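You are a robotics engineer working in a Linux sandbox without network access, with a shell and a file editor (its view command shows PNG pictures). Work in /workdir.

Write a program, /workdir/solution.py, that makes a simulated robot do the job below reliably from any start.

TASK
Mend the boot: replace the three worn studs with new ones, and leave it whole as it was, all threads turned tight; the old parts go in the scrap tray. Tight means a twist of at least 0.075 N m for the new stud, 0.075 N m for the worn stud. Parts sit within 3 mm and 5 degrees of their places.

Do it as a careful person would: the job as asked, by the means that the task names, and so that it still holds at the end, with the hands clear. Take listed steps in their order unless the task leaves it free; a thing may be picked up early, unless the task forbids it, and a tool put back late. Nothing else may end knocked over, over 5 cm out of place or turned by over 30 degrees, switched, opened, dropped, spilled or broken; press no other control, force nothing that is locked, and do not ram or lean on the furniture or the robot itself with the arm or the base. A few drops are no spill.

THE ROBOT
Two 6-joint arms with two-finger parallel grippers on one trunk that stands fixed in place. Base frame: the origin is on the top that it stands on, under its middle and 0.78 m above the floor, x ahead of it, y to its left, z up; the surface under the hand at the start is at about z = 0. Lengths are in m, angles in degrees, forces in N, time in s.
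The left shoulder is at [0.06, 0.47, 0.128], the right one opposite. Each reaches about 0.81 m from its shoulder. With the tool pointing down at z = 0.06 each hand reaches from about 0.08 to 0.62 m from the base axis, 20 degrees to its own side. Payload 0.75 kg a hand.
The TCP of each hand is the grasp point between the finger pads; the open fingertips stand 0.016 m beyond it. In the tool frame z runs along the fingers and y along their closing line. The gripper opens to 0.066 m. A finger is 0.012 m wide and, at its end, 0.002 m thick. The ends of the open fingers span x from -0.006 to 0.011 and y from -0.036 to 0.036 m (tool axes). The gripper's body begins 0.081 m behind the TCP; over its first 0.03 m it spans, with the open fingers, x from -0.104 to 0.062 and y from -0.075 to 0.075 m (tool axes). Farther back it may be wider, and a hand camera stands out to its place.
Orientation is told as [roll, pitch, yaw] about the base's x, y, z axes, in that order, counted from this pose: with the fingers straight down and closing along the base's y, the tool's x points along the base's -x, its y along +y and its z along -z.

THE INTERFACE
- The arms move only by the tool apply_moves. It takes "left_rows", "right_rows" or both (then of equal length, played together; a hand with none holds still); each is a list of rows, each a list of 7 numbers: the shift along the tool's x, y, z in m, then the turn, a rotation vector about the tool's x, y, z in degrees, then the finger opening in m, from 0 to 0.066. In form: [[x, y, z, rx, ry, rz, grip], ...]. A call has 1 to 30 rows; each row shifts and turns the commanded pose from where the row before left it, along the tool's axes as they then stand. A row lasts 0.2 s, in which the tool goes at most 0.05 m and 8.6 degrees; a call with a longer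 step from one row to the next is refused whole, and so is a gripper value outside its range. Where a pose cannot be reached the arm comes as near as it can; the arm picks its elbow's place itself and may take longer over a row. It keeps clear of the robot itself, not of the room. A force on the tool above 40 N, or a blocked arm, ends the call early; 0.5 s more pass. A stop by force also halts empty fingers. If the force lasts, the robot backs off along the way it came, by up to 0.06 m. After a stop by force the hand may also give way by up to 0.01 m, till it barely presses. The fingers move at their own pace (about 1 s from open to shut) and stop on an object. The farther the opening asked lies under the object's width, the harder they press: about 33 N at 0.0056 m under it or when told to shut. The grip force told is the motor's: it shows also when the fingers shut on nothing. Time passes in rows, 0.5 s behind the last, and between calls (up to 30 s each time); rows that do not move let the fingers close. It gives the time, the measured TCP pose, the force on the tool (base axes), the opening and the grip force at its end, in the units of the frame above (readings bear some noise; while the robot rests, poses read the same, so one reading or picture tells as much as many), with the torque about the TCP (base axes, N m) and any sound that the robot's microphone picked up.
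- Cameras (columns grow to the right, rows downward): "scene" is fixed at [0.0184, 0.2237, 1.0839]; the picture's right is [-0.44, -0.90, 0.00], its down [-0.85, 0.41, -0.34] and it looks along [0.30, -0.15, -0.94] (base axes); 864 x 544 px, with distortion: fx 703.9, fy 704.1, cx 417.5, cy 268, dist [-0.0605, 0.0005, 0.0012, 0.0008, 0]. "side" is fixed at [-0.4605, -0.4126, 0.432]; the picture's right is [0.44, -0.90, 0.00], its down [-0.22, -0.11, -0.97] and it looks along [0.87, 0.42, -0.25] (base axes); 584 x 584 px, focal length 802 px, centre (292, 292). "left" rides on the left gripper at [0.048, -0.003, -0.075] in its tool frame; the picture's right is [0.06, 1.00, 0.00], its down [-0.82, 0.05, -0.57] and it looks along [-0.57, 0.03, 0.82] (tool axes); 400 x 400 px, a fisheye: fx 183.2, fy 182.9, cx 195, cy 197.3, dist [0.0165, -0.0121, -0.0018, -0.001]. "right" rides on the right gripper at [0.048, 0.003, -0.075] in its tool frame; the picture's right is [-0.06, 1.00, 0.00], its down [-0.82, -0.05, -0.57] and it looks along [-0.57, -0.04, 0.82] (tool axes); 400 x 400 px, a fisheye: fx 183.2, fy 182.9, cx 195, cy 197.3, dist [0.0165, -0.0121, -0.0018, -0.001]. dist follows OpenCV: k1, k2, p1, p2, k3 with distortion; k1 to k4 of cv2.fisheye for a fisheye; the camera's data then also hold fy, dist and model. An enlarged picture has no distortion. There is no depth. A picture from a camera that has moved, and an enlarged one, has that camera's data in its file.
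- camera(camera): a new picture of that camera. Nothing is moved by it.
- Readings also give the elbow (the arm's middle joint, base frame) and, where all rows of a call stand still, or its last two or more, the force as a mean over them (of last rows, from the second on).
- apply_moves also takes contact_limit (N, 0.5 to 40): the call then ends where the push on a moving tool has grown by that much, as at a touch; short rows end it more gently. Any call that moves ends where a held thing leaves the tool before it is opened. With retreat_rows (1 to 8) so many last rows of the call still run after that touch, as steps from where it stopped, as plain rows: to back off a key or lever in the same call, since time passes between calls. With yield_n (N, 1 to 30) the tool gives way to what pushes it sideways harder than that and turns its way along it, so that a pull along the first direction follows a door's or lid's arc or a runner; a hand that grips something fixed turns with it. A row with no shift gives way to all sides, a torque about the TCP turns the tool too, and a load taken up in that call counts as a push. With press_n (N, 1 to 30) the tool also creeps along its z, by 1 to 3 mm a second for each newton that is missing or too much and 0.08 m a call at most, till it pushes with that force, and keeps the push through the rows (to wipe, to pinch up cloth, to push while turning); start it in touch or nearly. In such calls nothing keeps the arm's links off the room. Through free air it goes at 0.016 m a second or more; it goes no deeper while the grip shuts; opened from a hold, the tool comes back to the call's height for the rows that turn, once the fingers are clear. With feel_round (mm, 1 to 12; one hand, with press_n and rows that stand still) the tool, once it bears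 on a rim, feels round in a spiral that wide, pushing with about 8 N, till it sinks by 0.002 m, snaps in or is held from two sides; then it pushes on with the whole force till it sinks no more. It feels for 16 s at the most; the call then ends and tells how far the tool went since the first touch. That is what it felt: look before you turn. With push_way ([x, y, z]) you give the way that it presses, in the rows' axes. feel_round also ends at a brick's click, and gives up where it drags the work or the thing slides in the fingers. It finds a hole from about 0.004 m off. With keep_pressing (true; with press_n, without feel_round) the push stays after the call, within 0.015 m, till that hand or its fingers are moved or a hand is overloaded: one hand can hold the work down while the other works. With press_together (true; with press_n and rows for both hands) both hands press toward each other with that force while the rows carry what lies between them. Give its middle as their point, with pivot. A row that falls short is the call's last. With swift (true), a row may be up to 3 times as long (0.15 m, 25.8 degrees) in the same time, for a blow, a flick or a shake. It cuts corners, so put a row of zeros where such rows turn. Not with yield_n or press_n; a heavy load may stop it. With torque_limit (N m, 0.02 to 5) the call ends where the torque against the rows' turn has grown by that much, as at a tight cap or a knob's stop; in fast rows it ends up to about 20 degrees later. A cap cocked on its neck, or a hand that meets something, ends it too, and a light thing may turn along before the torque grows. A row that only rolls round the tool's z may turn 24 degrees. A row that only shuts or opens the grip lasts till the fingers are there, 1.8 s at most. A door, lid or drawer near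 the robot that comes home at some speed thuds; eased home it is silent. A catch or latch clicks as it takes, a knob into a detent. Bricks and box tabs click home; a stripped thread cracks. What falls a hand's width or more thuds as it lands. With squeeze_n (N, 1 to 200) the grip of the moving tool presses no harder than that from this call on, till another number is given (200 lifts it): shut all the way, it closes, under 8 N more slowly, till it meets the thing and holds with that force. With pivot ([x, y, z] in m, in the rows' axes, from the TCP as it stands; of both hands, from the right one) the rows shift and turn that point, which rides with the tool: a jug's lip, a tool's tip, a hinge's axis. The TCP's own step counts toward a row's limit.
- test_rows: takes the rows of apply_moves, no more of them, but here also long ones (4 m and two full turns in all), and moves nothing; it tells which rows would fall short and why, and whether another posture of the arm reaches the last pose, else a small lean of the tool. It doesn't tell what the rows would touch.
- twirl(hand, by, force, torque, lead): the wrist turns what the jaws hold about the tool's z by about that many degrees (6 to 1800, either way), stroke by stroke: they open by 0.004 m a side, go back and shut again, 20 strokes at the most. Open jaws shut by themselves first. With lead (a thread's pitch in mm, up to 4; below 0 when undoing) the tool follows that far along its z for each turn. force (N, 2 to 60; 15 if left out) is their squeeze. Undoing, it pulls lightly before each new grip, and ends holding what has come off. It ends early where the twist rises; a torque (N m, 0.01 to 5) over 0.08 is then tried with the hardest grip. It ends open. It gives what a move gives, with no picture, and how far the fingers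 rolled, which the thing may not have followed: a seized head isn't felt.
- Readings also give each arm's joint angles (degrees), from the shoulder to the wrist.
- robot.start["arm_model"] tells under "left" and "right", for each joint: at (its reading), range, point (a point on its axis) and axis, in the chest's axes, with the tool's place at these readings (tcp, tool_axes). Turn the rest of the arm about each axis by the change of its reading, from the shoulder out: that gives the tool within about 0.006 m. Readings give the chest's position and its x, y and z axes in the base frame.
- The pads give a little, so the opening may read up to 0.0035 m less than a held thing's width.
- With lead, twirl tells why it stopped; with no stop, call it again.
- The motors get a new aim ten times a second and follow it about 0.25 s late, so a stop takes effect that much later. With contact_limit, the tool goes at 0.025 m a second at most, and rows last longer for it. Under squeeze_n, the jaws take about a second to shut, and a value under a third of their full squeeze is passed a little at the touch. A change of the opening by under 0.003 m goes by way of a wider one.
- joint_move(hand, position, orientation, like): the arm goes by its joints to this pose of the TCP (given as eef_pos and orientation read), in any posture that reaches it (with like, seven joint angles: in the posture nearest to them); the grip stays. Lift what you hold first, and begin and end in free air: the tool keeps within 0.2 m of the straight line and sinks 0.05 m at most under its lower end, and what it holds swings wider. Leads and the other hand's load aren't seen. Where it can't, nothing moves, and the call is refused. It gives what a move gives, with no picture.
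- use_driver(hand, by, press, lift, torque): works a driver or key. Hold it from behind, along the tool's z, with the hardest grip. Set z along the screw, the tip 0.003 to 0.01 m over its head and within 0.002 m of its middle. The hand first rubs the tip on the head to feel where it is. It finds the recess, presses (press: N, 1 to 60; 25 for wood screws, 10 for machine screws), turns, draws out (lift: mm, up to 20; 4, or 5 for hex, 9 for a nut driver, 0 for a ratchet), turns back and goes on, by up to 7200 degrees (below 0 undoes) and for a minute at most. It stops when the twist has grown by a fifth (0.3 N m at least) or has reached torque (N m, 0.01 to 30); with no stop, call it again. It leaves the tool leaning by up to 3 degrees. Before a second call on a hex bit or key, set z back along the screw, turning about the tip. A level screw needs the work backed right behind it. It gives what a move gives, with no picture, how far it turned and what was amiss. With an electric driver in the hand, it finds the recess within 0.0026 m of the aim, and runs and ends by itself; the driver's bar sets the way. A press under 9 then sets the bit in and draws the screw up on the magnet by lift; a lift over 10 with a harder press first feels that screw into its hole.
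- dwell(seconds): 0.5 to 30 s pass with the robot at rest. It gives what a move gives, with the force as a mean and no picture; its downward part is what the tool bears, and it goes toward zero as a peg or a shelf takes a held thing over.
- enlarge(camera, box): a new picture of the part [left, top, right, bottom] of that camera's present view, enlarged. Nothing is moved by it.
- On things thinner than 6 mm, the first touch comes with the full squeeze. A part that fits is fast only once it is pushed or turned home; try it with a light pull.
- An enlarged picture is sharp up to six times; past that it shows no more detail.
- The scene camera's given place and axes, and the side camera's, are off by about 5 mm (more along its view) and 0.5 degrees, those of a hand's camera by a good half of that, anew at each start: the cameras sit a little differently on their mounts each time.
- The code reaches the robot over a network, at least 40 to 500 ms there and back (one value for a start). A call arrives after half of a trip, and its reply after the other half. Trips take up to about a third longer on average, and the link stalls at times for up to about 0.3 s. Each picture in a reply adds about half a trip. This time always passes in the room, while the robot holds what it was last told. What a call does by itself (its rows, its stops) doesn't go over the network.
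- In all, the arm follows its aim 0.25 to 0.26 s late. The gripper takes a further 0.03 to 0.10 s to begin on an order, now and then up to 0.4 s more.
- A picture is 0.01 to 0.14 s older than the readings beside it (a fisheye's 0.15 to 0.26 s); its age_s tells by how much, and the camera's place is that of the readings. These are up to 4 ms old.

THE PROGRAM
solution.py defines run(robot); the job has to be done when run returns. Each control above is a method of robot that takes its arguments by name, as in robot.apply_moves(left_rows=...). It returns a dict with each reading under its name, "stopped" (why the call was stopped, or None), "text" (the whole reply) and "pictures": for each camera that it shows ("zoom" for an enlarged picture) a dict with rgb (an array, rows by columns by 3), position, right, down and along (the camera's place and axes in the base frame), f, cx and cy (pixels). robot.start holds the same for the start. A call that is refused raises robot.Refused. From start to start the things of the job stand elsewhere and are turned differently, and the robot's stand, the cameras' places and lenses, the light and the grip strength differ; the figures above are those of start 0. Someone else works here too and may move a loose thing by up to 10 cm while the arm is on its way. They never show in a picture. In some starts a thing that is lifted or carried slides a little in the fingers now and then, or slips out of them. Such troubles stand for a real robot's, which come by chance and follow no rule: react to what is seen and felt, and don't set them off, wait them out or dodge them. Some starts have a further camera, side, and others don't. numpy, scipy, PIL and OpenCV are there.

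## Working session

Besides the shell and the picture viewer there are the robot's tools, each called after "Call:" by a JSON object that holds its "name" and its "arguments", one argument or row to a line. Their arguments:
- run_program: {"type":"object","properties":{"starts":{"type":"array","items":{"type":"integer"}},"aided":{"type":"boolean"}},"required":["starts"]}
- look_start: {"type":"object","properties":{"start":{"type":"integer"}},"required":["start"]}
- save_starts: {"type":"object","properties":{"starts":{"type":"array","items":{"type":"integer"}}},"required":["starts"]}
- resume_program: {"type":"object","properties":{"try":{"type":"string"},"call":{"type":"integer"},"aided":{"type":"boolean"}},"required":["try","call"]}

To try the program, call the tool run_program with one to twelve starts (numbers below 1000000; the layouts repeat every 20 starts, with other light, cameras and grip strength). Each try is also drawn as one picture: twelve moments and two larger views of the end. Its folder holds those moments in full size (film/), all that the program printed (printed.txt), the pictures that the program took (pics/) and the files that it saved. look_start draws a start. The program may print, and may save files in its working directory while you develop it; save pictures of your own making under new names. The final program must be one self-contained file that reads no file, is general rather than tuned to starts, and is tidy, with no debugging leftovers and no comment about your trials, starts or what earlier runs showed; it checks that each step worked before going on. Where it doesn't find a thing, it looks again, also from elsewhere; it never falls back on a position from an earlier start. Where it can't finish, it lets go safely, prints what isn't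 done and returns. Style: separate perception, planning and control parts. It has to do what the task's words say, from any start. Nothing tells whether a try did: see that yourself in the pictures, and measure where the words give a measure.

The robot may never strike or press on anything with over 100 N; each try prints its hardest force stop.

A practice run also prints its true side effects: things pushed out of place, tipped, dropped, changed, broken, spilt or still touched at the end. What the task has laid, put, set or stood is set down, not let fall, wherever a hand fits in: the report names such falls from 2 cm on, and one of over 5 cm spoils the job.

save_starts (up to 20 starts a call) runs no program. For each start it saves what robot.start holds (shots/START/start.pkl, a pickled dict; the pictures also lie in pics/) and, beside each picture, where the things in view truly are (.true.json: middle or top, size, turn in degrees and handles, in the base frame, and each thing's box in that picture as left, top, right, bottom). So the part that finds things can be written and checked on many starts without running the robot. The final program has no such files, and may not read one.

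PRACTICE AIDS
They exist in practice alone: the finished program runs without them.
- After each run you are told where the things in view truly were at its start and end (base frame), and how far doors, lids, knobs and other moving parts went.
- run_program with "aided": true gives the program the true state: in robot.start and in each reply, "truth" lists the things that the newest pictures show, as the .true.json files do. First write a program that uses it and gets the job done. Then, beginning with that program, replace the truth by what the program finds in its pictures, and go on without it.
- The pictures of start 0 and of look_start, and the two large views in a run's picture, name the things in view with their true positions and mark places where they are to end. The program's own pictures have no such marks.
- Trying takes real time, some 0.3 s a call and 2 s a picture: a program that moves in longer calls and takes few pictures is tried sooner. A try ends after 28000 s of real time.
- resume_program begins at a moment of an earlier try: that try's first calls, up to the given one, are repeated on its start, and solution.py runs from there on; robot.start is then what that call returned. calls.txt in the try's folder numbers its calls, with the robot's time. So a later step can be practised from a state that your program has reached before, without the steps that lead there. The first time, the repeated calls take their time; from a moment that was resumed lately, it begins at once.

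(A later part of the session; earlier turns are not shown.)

```bash
cd /workdir && cat dev/x3.py; ls runs | tail -30; cat v.sh; sh v.sh 017_start200 1 140 | cut -c1-220
```

```text
def run(robot):
    S=Survey(robot.start); H={s:Hand(robot,s,S) for s in SIDES}
    H['right'].go(H['right'].chain.forward(np.array([20,20,76,0,84,0.]))[0]); H['left'].go(H['left'].chain.forward(np.array([45,34,42,0,112,0.]))[0])
    q={s:H[s].joints.copy() for s in SIDES}; cum=np.zeros(6)
    L=[]
    Z=[0,0,0,0,0,0,.066]
    def call(tag,d,rest=0,n=1):
        nonlocal cum
        rows={}
        for s in SIDES:
            rows[s+'_rows']=sum([H[s].rows_by(H[s].joint_motion(q[s]+cum+d*k/n,d/n),.05) for k in range(n)],[])+[Z]*rest
        cum=cum+d
        r=robot.apply_moves(**rows); L.append((tag,cum.copy(),{k:v for k,v in r.items() if k!='pictures'})); pickle.dump((q,L),open('d.pkl','wb'))
    E=np.eye(6)
    call('z',0*cum)
    for sg in (1,-1,1,-1):
        call('w',E[4]*.6*sg)
        call('z',0*cum)
        for k in range(4): call('s',E[1]*.4)
        call('s',-E[1]*1.6)
    for j,stp,n in ((4,.15,6),(3,.15,6),(0,.15,6),(1,.3,9),(2,.3,7)):
        for sg in (1,-1,-1,1):
            for k in range(n if j in(1,2) and 0 else (n+1)//2): call('ramp%d'%j,E[j]*stp*sg)
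    for sg in (1,-1,1,-1):
        call('sbig',E[1]*2*sg); call('z',0*cum); call('roll',E[5]*5*sg)
    for sg in (1,-1,1,-1):
        call('sslow',E[1]*2*sg,n=10); call('z',0*cum); call('roll',E[5]*5*sg)
    for sg in (1,-1,1,-1):
        call('wslow',E[4]*.6*sg,n=6); call('z',0*cum); call('roll',E[5]*5*sg)
    call('tinyramp',E[1]*0.05,n=30)
012_start1
012_start3
013_start117
013_start158
013_start22
013_start43
013_start67
013_start90
014_start0
014_start1
015_start0
016_start0
016_start1
016_start16
016_start19
017_start200
017_start201
017_start202
017_start203
017_start204
017_start205
017_start207
017_start210
017_start216
017_start219
017_start228
017_start233
018_start0
019_start0
020_start0
#!/bin/sh
# compact view: v.sh run from to
sed -n "${2},${3}p" runs/$1/out.txt | sed -e "s/stopped in row \([0-9]*\) ([a-z ]*): \(the [a-z]*\).\{0,45\}/STOP\1 \2 /; s/{'squeeze_n': \([0-9]*\)}/sq\1/; s/{'\([a-z]\)[a-z_]*': \([0-9.]*\)}/\1\2/; s/[][(),']//g; s/  */ /g; s/ lean / L/"
 #1 t1 r n3 285.7 -208.8 299.5 L0.7 w0 el73 g66.1 F 0.2 -0.4 0.2 Tz 0.04 
 #2 t4 r n11 299.8 -469.3 318.7 L0.7 w-1 el89 g66.1 F -1.3 0.3 -4.2 Tz 0.00 
 place new True 344.7 -88.7 125.2 yaw 32 -5.3 2.3 -15.8
 place new True 401. 39. 125.2 yaw 30 -4. 4. -15.8
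 place new True 407.3 -150.1 125.2 yaw 30 -4.7 0.9 -15.8
 place worn True 409.8 -89.2 125.2 yaw 30 -4.2 1.8 -15.8
 place worn True 346.3 -149.7 125.2 yaw 30 -5.7 1.3 -15.8
 place worn True 355.3 39.5 125.2 yaw 30 -4.7 4.5 -15.8
 place new False 248.9 48.8 24.4 yaw 29 -6.1 5.8 -0.6
 place new False 249.3 95.9 24.4 yaw 29 -5.7 5.9 -0.6
 place new False 248.5 1.6 24.4 yaw 29 -6.5 5.6 -0.6
=== step right 346.3 -149.7 125.2 248.5 1.6 24.4
 #6 t12 r n15 348.5 -150.1 220.5 L1.6 w-30 el68 g66.1 F -3.6 -5.4 -4.2 Tz -0.00 
 LOOK right vis 0 1 2 4 5 4wZ:0.0/2.1 3w:0.8 0n:0.8 5w:0.7 1nZ:0.1/-1.4 own -0. -0. -0. 0. 0. -0. lev 139.2 24.4 brd 0. 0. -0.
 finger 0.8538348 2.4 -2.1 0.3
 finger 0.7446469 3. 3.7 0.1
 #12 t16 r n4 340.1 -134.7 219.8 L4.7 w45 el68 g66.1 F -0.3 -0.6 0.5 Tz 0.02 
 #13 t16 r n2 345.4 -142. 173.4 L3.4 w48 el81 g66.1 F 5.5 6.4 2.3 Tz -0.02 
 LOOK right vis 2 4 5 8 2n:0.2 4wZ:0.0/0.6 8nZ:0.0/-1.5 5wZ:0.0/3.0 own -0. 0.1 0. 0. 0. 0.1 lev 140.5 24.4 brd 0. 0. -0.
 #18 t19 r n1 347.5 -143.2 175.3 L3.6 w48 el81 g29.0 F 3.4 3.6 0.2 Tz 0.01 
 #19 t21 r n5 350.7 -142.2 157. L1.5 w48 el81 g29.0 F -2.9 -2.8 -0.1 Tz -0.02 
 settle 1 0.5 0.7 1. 0.229
 #20 t22 r n2 351.6 -141.3 145.4 L0.2 w48 el81 g29.0 F -1.4 -1.8 -0.4 Tz 0.02 
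 settle 1 0. 0.2 0.6 0.338
 #21 t23 r n1 sq200 351.8 -140.7 144.4 L0.3 w48 el81 g15.6 F 1.8 3.8 5. Tz -0.03 worn 0.352 -0.151 0.145 -180.0 0 
 #22 t25 r n8 351.4 -140.5 144.6 L0.4 w-12 el81 g15.6 F -0.7 1.5 0.8 Tz -0.03 worn 0.352 -0.151 0.145 -120.0 0 
 #23 t26 r n1 351.3 -141.5 144.7 L0.3 w-12 el81 g28.6 F -0.2 -0.8 -0.3 Tz -0.02 
 #24 t28 r n6 351.6 -141.7 144.3 L0.2 w107 el81 g28.6 F -3.5 -3.9 -0.5 Tz 0.00 
 #25 t29 r n2 352. -141.2 146.7 L0.6 w108 el81 g28.6 F 3. 3.4 -0.9 Tz 0.00 
 settle 1 -0.4 0.2 -0.5 0.632
 #26 t30 r n1 sq20 351.7 -141.2 147.2 L0.7 w108 el81 g15.7 F 3.5 5. 0.8 Tz 0.02 worn 0.352 -0.151 0.145 -120.0 0 
 #27 t33 r n12 350.9 -140.7 148. L0.8 w-150 el81 g15.7 F 2.3 4.6 -0.3 Tz -0.00 worn 0.352 -0.151 0.146 137.0 0 
 undone 318
 #28 t34 r n1 351.8 -140.5 148.8 L1.1 w-150 el81 g28.6 F 4. 4. -0.1 Tz 0.00 
 #29 t37 r n14 351.8 -140.8 149.4 L1.0 w150 el81 g28.6 F 1.8 2.2 -1.1 Tz 0.01 
 #30 t38 r n2 351.8 -140.7 148.3 L0.9 w150 el81 g28.6 F -4.4 -3.9 -1.9 Tz -0.01 
 settle 1 -0.1 -0.3 -1.5 0.882
 #31 t40 r n1 sq20 351.4 -140.5 148.1 L0.8 w150 el81 g15.7 F -0.6 -0.7 2.9 Tz 0.01 worn 0.352 -0.151 0.146 137.0 0 
 #32 t43 r n14 351.6 -140.6 148.6 L0.7 w-149 el81 g15.7 F -5.4 -4.7 -1.7 Tz -0.02 worn 0.352 -0.151 0.147 76.0 0 
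 undone 618
 #33 t44 r n1 351.6 -140.5 148.6 L0.7 w-150 el81 g28.8 F -2.9 -2.1 -1.2 Tz -0.02 
 #34 t47 r n14 352.5 -140.2 147.5 L0.7 w150 el81 g28.8 F -3.1 -2.7 -0.7 Tz -0.00 
 settle 0 -0.8 -0.8 0.2 1.24
 #35 t49 r n1 sq20 351.6 -139.7 147.7 L0.7 w150 el81 g15.6 F -3. -2.4 -0.2 Tz 0.02 worn 0.352 -0.151 0.147 76.0 0 
 #36 t52 r n14 352.2 -140.6 148.1 L0.6 w-150 el81 g15.6 F 0.7 1.1 0.8 Tz -0.04 worn 0.352 -0.151 0.147 16.0 0 
 undone 917
 #37 t53 r n1 352.2 -140.6 148.1 L0.6 w-150 el81 g28.6 F 0.4 1. 0.2 Tz -0.03 
 #38 t57 r n14 352.1 -140.9 148.6 L0.5 w150 el81 g28.6 F -1.3 -0.4 0. Tz -0.02 
 settle 0 -0.5 -0.1 -0. 0.819
 #39 t58 r n1 sq20 351.8 -139.9 148.5 L0.6 w150 el81 g15.8 F -2.4 -2.2 0.9 Tz 0.03 worn 0.352 -0.151 0.147 16.0 0 
 #40 t61 r n14 352. -140.6 149.3 L0.5 w-149 el80 g15.8 F -0.4 -0.2 0.5 Tz 0.03 worn 0.352 -0.151 0.148 -44.0 0 
 undone 1.22e+03
 #41 t62 r n1 352.1 -140.6 149.4 L0.5 w-150 el80 g29.0 F -1.8 -1.9 -2.2 Tz -0.04 
 #42 t66 r n14 352.3 -141. 149.2 L0.4 w150 el80 g29.0 F 0.9 1.1 1.2 Tz 0.01 
 settle 0 -0.7 -0. 0.1 1.14
 #43 t67 r n1 sq20 351.5 -140.1 149.4 L0.5 w150 el80 g15.9 F -2.9 -3.1 0.4 Tz -0.04 worn 0.352 -0.151 0.148 -43.0 0 
 #44 t70 r n14 351.8 -140.7 149.9 L0.4 w-149 el80 g15.9 F 0.1 -0.3 -2.1 Tz -0.01 worn 0.352 -0.151 0.149 -104.0 0 
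 undone 1.52e+03
 #45 t72 r n1 351.3 -141.2 150.1 L0.3 w-150 el80 g28.6 F -3.3 -4.8 -2. Tz -0.01 
 #46 t75 r n14 351.8 -140.8 150.2 L0.4 w150 el80 g28.6 F -1.2 -1.4 -1.4 Tz 0.01 
 settle 0 -0.1 -0.2 0. 0.981
 #47 t76 r n1 sq20 351.4 -140.5 150.3 L0.4 w150 el80 g16.0 F 0.7 0.1 0.2 Tz -0.00 worn 0.352 -0.151 0.149 -104.0 0 
 #48 t80 r n14 351.7 -140.8 150.9 L0.4 w-150 el80 g16.0 F 1.5 0.9 1. Tz -0.01 worn 0.352 -0.151 0.15 -163.0 0 
 undone 1.82e+03
 #49 t81 r n1 351.9 -140.7 151. L0.4 w-150 el80 g28.7 F 1.8 1.2 0.4 Tz -0.01 
 #50 t84 r n14 352. -141. 151.2 L0.3 w150 el80 g28.7 F -0.3 -1.1 -1.7 Tz -0.00 
 settle 0 -0.3 -0. -0.2 0.857
 #51 t85 r n1 sq20 351.4 -140.6 151.2 L0.4 w150 el80 g15.5 F 0.5 1. -0.5 Tz 0.00 worn 0.352 -0.151 0.15 -164.0 0 
 #52 t88 r n9 351.5 -140.9 151.7 L0.3 w-44 el80 g15.5 F -1.9 -1.5 -0.8 Tz -0.02 worn 0.352 -0.151 0.15 30.0 0 
 undone 2.01e+03
 #53 t89 r n1 351.5 -140.8 151.8 L0.4 w-44 el80 g28.7 F -0.8 -0.6 -0.4 Tz 0.03 
 #54 t91 r n8 352.1 -140.5 152.1 L0.4 w135 el80 g28.7 F 0.5 -0.3 0.7 Tz -0.01 
 settle 0 -0.4 -0.5 -0.5 1.18
 #55 t92 r n1 sq20 351.6 -139.7 152.3 L0.4 w136 el80 g15.8 F 0.2 1.2 2. Tz 0.04 worn 0.352 -0.151 0.15 30.0 0 
 #56 t95 r n13 352.2 -140.6 153.1 L0.4 w-150 el80 g15.7 F 0. 0.5 -1.5 Tz -0.01 worn 0.352 -0.151 0.151 -44.0 2 
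 undone 2.29e+03
 #57 t96 r n1 sq200 352.2 -140.6 153.1 L0.4 w-150 el80 g15.6 F 0.3 1.3 -0.5 Tz -0.02 worn 0.352 -0.151 0.151 -44.0 2 
 #58 t98 r n5 351.8 -140.8 159.1 L1.1 w-150 el80 g15.6 F 1.6 1.7 -2.5 Tz 0.02 worn 0.352 -0.151 0.157 -44.0 2 
 #59 t99 r n5 353.5 -138.7 211.8 L1.7 w-150 el70 g15.6 F -2. -4. -2.6 Tz 0.01 worn 0.353 -0.15 0.21 -43.0 3 
 #60 t101 r n4 265.9 -179.9 212.6 L11.8 w-120 el101 g15.6 F 3.6 3.9 2.5 Tz -0.02 worn 0.265 -0.189 0.211 -65.0 12 
 MOVED worn stud 265. -189. 211. -66 12 #61
 tray 267. -178.3 29.4 267. -182.3 29.4
 #62 t102 r n2 261. -206.5 209.3 L3.8 w-121 el100 g15.6 F -2.1 -3.7 -2.7 Tz -0.00 worn 0.26 -0.215 0.208 -68.0 4 
 #63 t106 r n14 256.7 -209.7 50.5 L3.3 w-121 el122 g15.6 F 0.2 0.5 2.9 Tz -0.03 worn 0.255 -0.217 0.049 -68.0 4 
 #64 t106 r n1 259.4 -209.5 48.6 L3.6 w-121 el122 g15.6 F -0.4 -0.5 2.3 Tz -0.05 worn 0.258 -0.217 0.047 -68.0 4 
 settle 1 1. 1.6 -1. 0.234
 #65 t108 r n3 260. -209.1 46.6 L3.6 w-121 el122 g15.6 F -1.2 -1.5 2.2 Tz -0.06 worn 0.258 -0.217 0.045 -68.0 4 
 #66 t109 r n3 259.7 -209.3 43.9 L3.2 w-121 el122 g15.6 F -1.7 -1.9 0.3 Tz -0.00 worn 0.258 -0.217 0.042 -68.0 4 
 #67 t110 r n3 260. -209.2 42.8 L3.1 w-121 el122 g15.6 F 0.9 1.1 2.4 Tz -0.04 worn 0.258 -0.217 0.041 -68.0 4 
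 #68 t111 r n3 259.5 -209.9 40.2 L2.7 w-121 el122 g15.6 F -1.4 0.7 2.1 Tz -0.06 worn 0.258 -0.218 0.039 -68.0 3 
 #69 t112 r n3 259.3 -210.4 38.4 L2.3 w-121 el122 g15.6 F 0.5 1.2 1.9 Tz -0.04 worn 0.257 -0.218 0.037 -68.0 3 
 #70 t113 r n3 258.6 -211.2 35.6 L1.9 w-121 el122 g15.6 F 0.2 0.6 2.4 Tz -0.04 worn 0.257 -0.219 0.034 -68.0 3 
 #71 t115 r n3 258.2 -212.2 32.9 L1.5 w-121 el122 g15.6 F 0.4 0.6 3.1 Tz -0.03 worn 0.256 -0.22 0.032 -68.0 2 
 #72 t116 r n3 257.9 -212.6 31.5 L1.2 w-121 el122 g15.6 F -1.1 0.1 0.2 Tz -0.03 worn 0.256 -0.22 0.03 -68.0 2 
 #73 t117 r n3 257.1 -213.8 27.6 L0.4 w-122 el122 g15.6 F -2. -2.7 0.4 Tz -0.00 worn 0.255 -0.221 0.026 -68.0 1 
 #74 t118 r n3 257.2 -213.9 27.4 L0.3 w-122 el122 g15.6 F -2.5 -3.2 4. Tz -0.01 worn 0.255 -0.221 0.026 -68.0 1 
 #75 t119 r n3 257.3 -213.7 27.3 L0.3 w-122 el122 g15.6 F -1.1 -1.3 12.9 Tz -0.01 worn 0.255 -0.221 0.026 -68.0 1 
 #76 t120 r n1 256.7 -214.1 24.1 L0.2 w-122 el122 g29.5 F -0.4 0.4 3. Tz -0.02 
 MOVED worn stud 255. -221. 26. -68 0 #77
 #77 t124 r n17 256.6 -214.3 211.9 L0.5 w-121 el98 g29.5 F 1.3 0.8 -3.4 Tz -0.02 
 #78 t127 r n9 257.7 11.1 210.1 L0.6 w-113 el30 g29.5 F -4. -8.6 -3.8 Tz 0.05 
 #79 t128 r n1 257.6 11.6 209.7 L0.5 w-112 el30 g65.9 F -1.6 -6. -2.5 Tz -0.01 
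 LOOK right vis 5 6 7 8 7n:0.1 6n:0.2 8nZ:0.0/2.9 5w:0.1 own 0. 0. -0. 0. -0. -0. lev 140.9 24.8 brd -0. -0.3 0.1
 #82 t132 r n11 255.9 6.4 68.4 L3.7 w-112 el71 g65.9 F 0.6 0.8 3.3 Tz 0.01 
 LOOK right vis 7 8 7nZ:0.0/-1.5 8nZ:0.0/0.5 own 0. 0. -0.1 0. -0. 0. lev 142.9 27.8 brd -0. -0.6 0.1
 #86 t134 r n1 257.3 4.6 67.8 L3.2 w-112 el71 g29.2 F -0.8 -1.6 0.7 Tz -0.03 
 #87 t135 r n5 257.6 4.4 43.4 L1.4 w-112 el71 g29.2 F -2.4 -3.6 0.3 Tz 0.03 
 settle 1 -0.4 -0.5 0.9 0.189
 #88 t136 r n2 256.9 2.1 34.2 L0.2 w-112 el71 g29.2 F -0.2 -0.1 1. Tz -0.00 
 #89 t137 r n1 256.1 1.2 32.6 L0.1 w-112 el71 g29.2 F -0.3 0.6 2.2 Tz -0.01 
 settle 2 0.3 0.7 -0.3 0.144
 #90 t138 r n1 sq200 254.6 0.7 30.3 L0.5 w-112 el71 g15.5 F -2.4 -2.9 0. Tz -0.02 new 0.255 -0.005 0.033 179.0 1 
 #91 t140 r n6 256.1 3.6 47.7 L1.3 w-112 el71 g15.5 F 2.2 8.1 -0.9 Tz -0.02 new 0.256 -0.003 0.05 179.0 3 
 #92 t143 r n13 255.3 4.2 217.5 L2.3 w-112 el38 g15.5 F -3.3 -10.5 -5.6 Tz 0.02 new 0.256 -0.002 0.22 179.0 4 
 #93 t145 r n8 354.4 -146.3 209.8 L0.6 w-120 el69 g15.5 F 5.4 6.5 2.8 Tz -0.03 new 0.355 -0.153 0.212 168.0 2 
 MOVED new stud 355. -154. 212. 168 1 #94
 LOOK right vis 1 2 3 4 5 5w:1.8 2n:0.4 4sZ:0.1/-1.8 3w:0.3 1nZ:0.1/-0.1 own 0. -0. -0. -0. -0. 0. lev 143.2 28.4 brd -0.3 0.1 -0.1
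 held 0.582 1. -0.4 17.4 1.6 1.8 -0. guess 1.8 -1.3 17.4 0.4 0.3 -0. 
 #98 t149 r n6 349.2 -146.5 178.3 L1.1 w-155 el78 g15.5 F 4.8 6.2 1.9 Tz -0.02 new 0.35 -0.153 0.18 -157.0 2 
 MOVED new stud 350. -153. 180. -157 2 #99
 LOOK right vis 0 2 3 0nZ:0.0/-0.3 2nZ:0.0/-0.2 3wZ:0.0/1.4 own -0.1 -0.1 -0. -0. 0. -0.1 lev 142.8 28.1 brd -0.3 0.2 -0. 
 held 0.581 0.6 -0.4 18.2 1.3 2. -0. guess 1. -0.4 17.4 1.6 1.8 -0. 
 #104 t152 r n5 350.5 -145.9 161.7 L1.3 w-155 el79 g15.5 F -0.9 -1.1 0.7 Tz -0.00 new 0.351 -0.152 0.164 -156.0 1 
 #105 t153 r n1 351.5 -145.1 161.6 L0.9 w-155 el79 g15.5 F 0. 0.4 1.7 Tz 0.01 new 0.352 -0.152 0.164 -157.0 1 
 settle 2 0.3 -0.1 2.4 0.432
 #106 t154 r n2 353.1 -144.5 154.4 L1.3 w-155 el79 g15.5 F -2. -2.8 -1.2 Tz 0.01 new 0.354 -0.151 0.156 -157.0 1 
 #107 t155 r n2 351.2 -145.4 154.4 L1.8 w-155 el79 g15.5 F 2.1 3.6 -2. Tz -0.03 new 0.352 -0.152 0.156 -157.0 1 
 #108 t156 r n1 351.7 -145.5 156.8 L1.3 w-156 el79 g15.5 F 2.1 2.5 -1.7 Tz -0.02 new 0.352 -0.152 0.159 -157.0 1 
 #109 t156 r n1 353.2 -144.7 157.9 L0.8 w-156 el79 g15.5 F 3.2 5. -0.2 Tz -0.00 new 0.354 -0.151 0.16 -157.0 1 
 #110 t157 r n2 353.1 -143.8 159.2 L0.3 w-156 el79 g15.5 F -0.4 -0.1 2.2 Tz 0.00 new 0.354 -0.15 0.161 -157.0 2 
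 #111 t158 r n1 351.2 -145.6 154.1 L1.9 w-156 el79 g15.5 F -1.9 -2. 1.4 Tz 0.00 new 0.352 -0.152 0.156 -157.0 1 
 #112 t159 r n2 351.4 -145.2 154.2 L1.7 w-156 el79 g15.5 F 3.3 4.1 0.6 Tz -0.04 new 0.352 -0.152 0.156 -157.0 1 
 #113 t160 r n1 351.9 -146. 155.1 L1.6 w-156 el79 g15.5 F 2.8 2.3 -1.9 Tz 0.00 new 0.352 -0.152 0.157 -157.0 1 
 settle 8 0.2 1.1 0.9 0.298
 #114 t161 r n5 353.4 -145.6 155.9 L1.2 w-156 el79 g15.5 F -2. -1.5 0.4 Tz 0.01 new 0.354 -0.152 0.158 -157.0 1 
 #115 t163 r n3 352. -144.7 151.7 L1.7 w-156 el79 g15.5 F -3.4 -4.5 0.9 Tz -0.04 new 0.352 -0.151 0.154 -156.0 0 
 #116 t164 r n3 352.1 -144.8 151.7 L1.7 w-156 el79 g15.5 F -3.2 -3.1 5.8 Tz -0.02 new 0.352 -0.151 0.154 -156.0 0 
 at mouth -0.2 -0.2 5.6
 #117 t167 r n12 352.5 -143.1 151.5 L1.6 w-66 el78 g15.5 F -1.3 -1.6 3.2 Tz 0.02 new 0.352 -0.151 0.153 114.0 0 
 #118 t168 r n1 sq200 352.5 -143.1 151.5 L1.6 w-66 el78 g15.5 F -1.8 -1.3 4.8 Tz 0.01 new 0.352 -0.151 0.153 114.0 0 
```

View /workdir/start0/pics/000_scene.png

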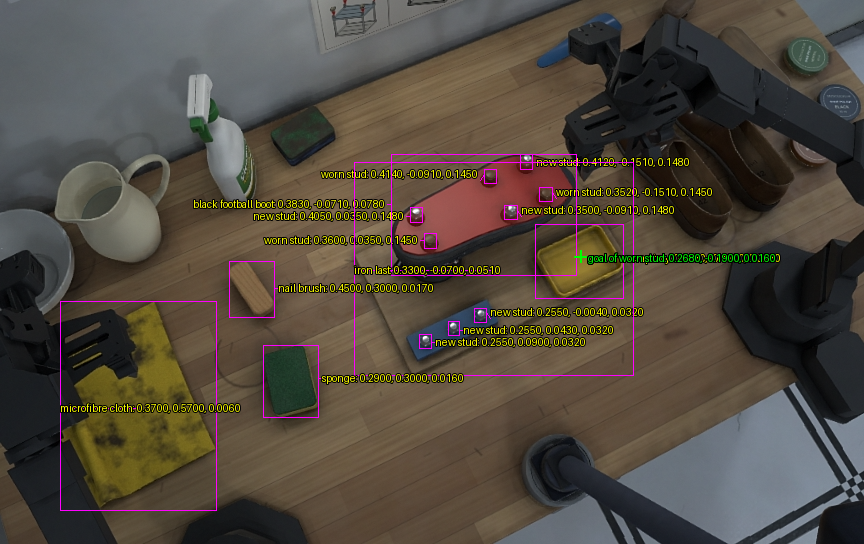

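```bash
cd /workdir && sh v.sh 017_start204 1 60 | cut -c1-220; echo; grep -h -E "finger" runs/017_start*/out.txt | head -60
```

```text
 #1 t1 l n3 257.1 132.5 299.2 L0.8 w-0 el60 g66.1 F 1.5 -2.9 2.1 Tz 0.01 
 #2 t5 l n14 303.7 470.5 312.9 L0.9 w1 el90 g66.1 F -3.1 1. -4.4 Tz -0.01 
 #3 t7 r n3 269.5 -104. 298.5 L1.0 w0 el49 g65.9 F 1.5 3.2 2.4 Tz -0.02 
 #4 t11 r n15 303.4 -471. 309.8 L1.3 w-1 el90 g65.9 F -3. 0.3 -5.4 Tz -0.04 
 place new True 354.5 9.4 125.5 yaw 32 4.5 0.4 -15.5
 place worn True 419.4 9.5 125.5 yaw 31 5.4 0.5 -15.5
 place new True 409.5 137. 125.5 yaw 33 4.5 2. -15.5
 place new True 417.5 -51.1 125.5 yaw 30 5.5 -0.1 -15.5
 place worn True 364. 137. 125.5 yaw 30 4. 2. -15.5
 place worn True 356.8 -51.3 125.5 yaw 29 4.8 -0.3 -15.5
 place new False 260.3 99.9 23.5 yaw 30 5.3 3.9 -1.5
 place new False 260.2 147. 23.5 yaw 30 5.2 4. -1.5
 place new False 260.1 194. 23.5 yaw 30 5.1 4. -1.5
=== step left 364. 137. 125.5 260.1 194. 23.5
 #8 t21 l n15 363.7 138.6 227.6 L0.4 w30 el61 g66.1 F -5.4 6. -3.3 Tz -0.03 
 LOOK left vis 0 1 2 3 4 5 6 7 8 8n:0.2 6n:0.2 7n:0.0 1w:0.3 5wZ:0.0/-2.1 4wZ:0.0/0.5 own 0. 0. 0. -0. 0. -0. lev 133.5 19.7 brd -0. -0. 0.
 finger 0.8232913 -0.1 0.1 -0. 
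 finger 0.9061735 -1.2 -4.3 1.1
 #14 t28 l n4 365.4 137.8 227.4 L0.3 w-49 el60 g66.1 F -2.8 4.8 -2.7 Tz -0.01 
 #15 t29 l n3 359.4 139.8 170.1 L3.7 w-50 el79 g66.1 F 5.7 -5.4 1.3 Tz -0.00 
 LOOK left vis 0 2 4 5 6 7 8 6n:0.2 7n:0.1 8nZ:0.0/-0.9 5wZ:0.0/-2.0 4wZ:0.0/1.1 2n:0.0 0n:0.1 own -0.2 -0. -0. -0. 0. 0.1 lev 133.1 20.3 brd -0. 0. 0.
 #20 t34 l n1 357.2 143.2 167. L3.9 w-50 el80 g28.9 F 5.2 -5.8 1.1 Tz 0.00 
 #21 t36 l n5 362.5 137.9 152.3 L2.1 w-49 el78 g28.9 F -3.6 5.1 -1.9 Tz -0.03 
 #22 t37 l n1 361.9 137.9 152.8 L1.7 w-50 el77 g28.9 F -3.8 4.8 -2.5 Tz -0.02 
 settle 2 -0.8 0.9 -2.2 0.287
 #23 t38 l n3 361.3 137.2 139.9 L0.3 w-50 el77 g28.9 F -2.9 4.2 -0.8 Tz -0.03 
 #24 t39 l n1 361.9 138.9 138.1 L1.1 w-49 el77 g28.9 F -4.2 5.3 -1.8 Tz -0.01 
 settle 2 -0.4 -0.5 0.6 1.09
 #25 t41 l n1 sq200 361.9 138.8 137.6 L1.2 w-49 el77 g20.3 F -5.5 6. 0.8 Tz -0.01 worn 0.36 0.135 0.145 180.0 0 
 #26 t43 l n8 361. 139.1 137.5 L1.6 w-109 el77 g21.1 F -2.3 1.6 1.3 Tz 0.07 worn 0.36 0.135 0.145 180.0 0 
 #27 t44 l n1 361.6 138.1 137.2 L1.3 w-109 el77 g29.2 F -1.8 2.8 -0.7 Tz 0.01 
 #28 t48 l n11 361.6 138. 136.9 L1.2 w130 el77 g29.2 F -3. 2.5 -0.7 Tz -0.03 
 #29 t49 l n2 360. 140.1 135.9 L0.8 w131 el78 g29.2 F 4.8 -6.3 0.4 Tz -0.03 
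 #30 t50 l n1 360.9 139.1 138.6 L0.7 w131 el78 g29.2 F 5.1 -5.9 1. Tz -0.01 
 settle 2 0.5 -0.7 0.2 0.71
 #31 t51 l n1 sq20 361.2 139. 138.8 L0.8 w131 el79 g15.7 F 6.2 -6.6 0.3 Tz -0.00 worn 0.36 0.135 0.145 -180.0 0 
 #32 t55 l n13 360.7 138.2 139.7 L0.8 w-150 el78 g15.7 F 2.9 -3.7 -8.9 Tz 0.01 worn 0.36 0.135 0.146 100.0 0 
 undone 341
 #33 t56 l n1 360.8 138.3 139.6 L0.8 w-150 el78 g28.8 F 0.4 0.8 -0.4 Tz -0.01 
 #34 t60 l n14 360.7 140.1 140.4 L0.6 w150 el78 g28.8 F 0.7 -1.6 -2.8 Tz 0.02 
 #35 t61 l n1 361.3 139.2 140.8 L0.7 w150 el78 g28.8 F -0.1 0.3 -2.1 Tz 0.01 
 settle 1 0.2 -0.7 -1.2 0.725
 #36 t63 l n1 sq20 363.2 137.9 141.2 L1.3 w151 el78 g15.5 F 4.2 -5.1 -0.1 Tz -0.02 worn 0.36 0.135 0.146 100.0 0 
 #37 t67 l n14 360.8 136.4 141.9 L1.3 w-149 el78 g16.0 F 2.1 -3.1 -5. Tz -0.05 worn 0.36 0.135 0.146 39.0 0 
 undone 641
 #38 t68 l n1 360.9 136.5 141.9 L1.3 w-150 el78 g28.8 F -0.1 0.6 0.1 Tz 0.03 
 #39 t72 l n14 361.7 137.6 142.7 L1.2 w150 el78 g28.8 F -1.4 1.8 -2.5 Tz -0.04 
 #40 t73 l n3 362.3 138.7 139.6 L1.0 w151 el78 g28.8 F -0.5 1.4 0.9 Tz 0.07 
 settle 1 -0.9 -0.3 0.8 1.03
 #41 t75 l n1 sq20 361.8 138.2 139.4 L0.9 w151 el78 g15.4 F -1.3 0.9 2. Tz -0.02 worn 0.36 0.135 0.146 39.0 0 
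 #42 t79 l n14 360.9 137.4 140. L0.8 w-150 el78 g15.4 F -2.2 1.1 0. Tz -0.03 worn 0.36 0.135 0.147 -20.0 0 
 undone 941
 #43 t80 l n1 362. 139.2 139.2 L0.8 w-150 el78 g28.6 F -0.9 0.5 0.7 Tz 0.01 
 #44 t84 l n14 361.7 139.4 138.1 L0.7 w150 el78 g28.6 F -1.8 2.7 -0.6 Tz -0.01 
 #45 t85 l n2 361.8 137.6 140.4 L0.7 w151 el78 g28.6 F 4. -4. -0.9 Tz -0.00 
 settle 1 -0.3 0.8 0.8 0.737
 #46 t86 l n1 sq20 362.7 138.3 141.1 L0.8 w151 el78 g15.8 F 0.2 0.5 -0.1 Tz -0.02 worn 0.36 0.135 0.147 -21.0 0 
 #47 t90 l n14 360.8 136.8 142.2 L0.9 w-150 el78 g15.8 F 2. -2.1 -2.2 Tz -0.04 worn 0.36 0.135 0.148 -80.0 0 
 undone 1.24e+03
 #48 t91 l n1 361.4 137.5 142.5 L0.9 w-150 el78 g28.9 F 1. -1.1 -3.4 Tz -0.01 

    finger 0.8538348 [ 2.4 -2.1  0.3]
    finger 0.7446469 [3.  3.7 0.1]
    finger 0.8469815 [ 0.2 -0.1  0.1]
    finger 0.91924316 [-0.4 -2.7  1. ]
    finger 0.8168508 [-1.3  5.2  1.2]
    finger 0.916199 [-0.6  1.  -0.8]
TROUBLE the fingers did not get round a stud
    finger 0.8925212 [0.2 6.1 2.6]
    finger 0.7982592 [ 1.5  5.6 -1.6]
    finger 0.8401027 [-0.7  3.4  0.9]
    finger 0.9252952 [-0.4  2.6 -1.4]
    finger 0.8453962 [-2.7  0.5 -1.3]
    finger 0.9249779 [-2.3  1.  -1.8]
    finger 0.8606866 [-1.9  4.1  0.7]
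    finger 0.86984473 [-1.   1.9 -1.3]
TROUBLE a stud slipped out of the fingers
    finger 0.8232913 [-0.1  0.1 -0. ]
    finger 0.9061735 [-1.2 -4.3  1.1]
TROUBLE a stud slipped out of the fingers
    finger 0.84032696 [-0.1 -2.2 -0.9]
    finger 0.90777916 [-0.7 -2.5  0.7]
TROUBLE a stud slipped out of the fingers
    finger 0.8652131 [ 0.5 -0.8 -0.1]
    finger 0.9126585 [ 0.3  1.2 -0.4]
    finger 0.8023524 [ 3.6 -1.9  1.1]
    finger 0.9025884 [ 3.4 -0.3  1.8]
    finger 0.90996915 [-1.   3.3  0.9]
    finger 0.91181475 [ 0.4  3.5 -1.1]
TROUBLE the fingers did not get round a stud
    finger 0.90346736 [-0.1 -3.4 -1.4]
    finger 0.9076439 [-1.3 -3.5  0.9]
    finger 0.9302365 [-1.2  2.1  0.2]
    finger 0.91860163 [-1.2 -0.4 -0.5]
    finger 0.822178 [-2.6  2.4 -0.6]
    finger 0.91699255 [-2.   1.8 -1.9]
TROUBLE the fingers lost their place on a stud
    finger 0.8551604 [-1.6  1.1 -0.4]
    finger 0.82522804 [-1.9 -2.8  0. ]
    finger 0.8807815 [3.2 1.6 2.3]
    finger 0.91838026 [3.7 0.3 1.8]
```

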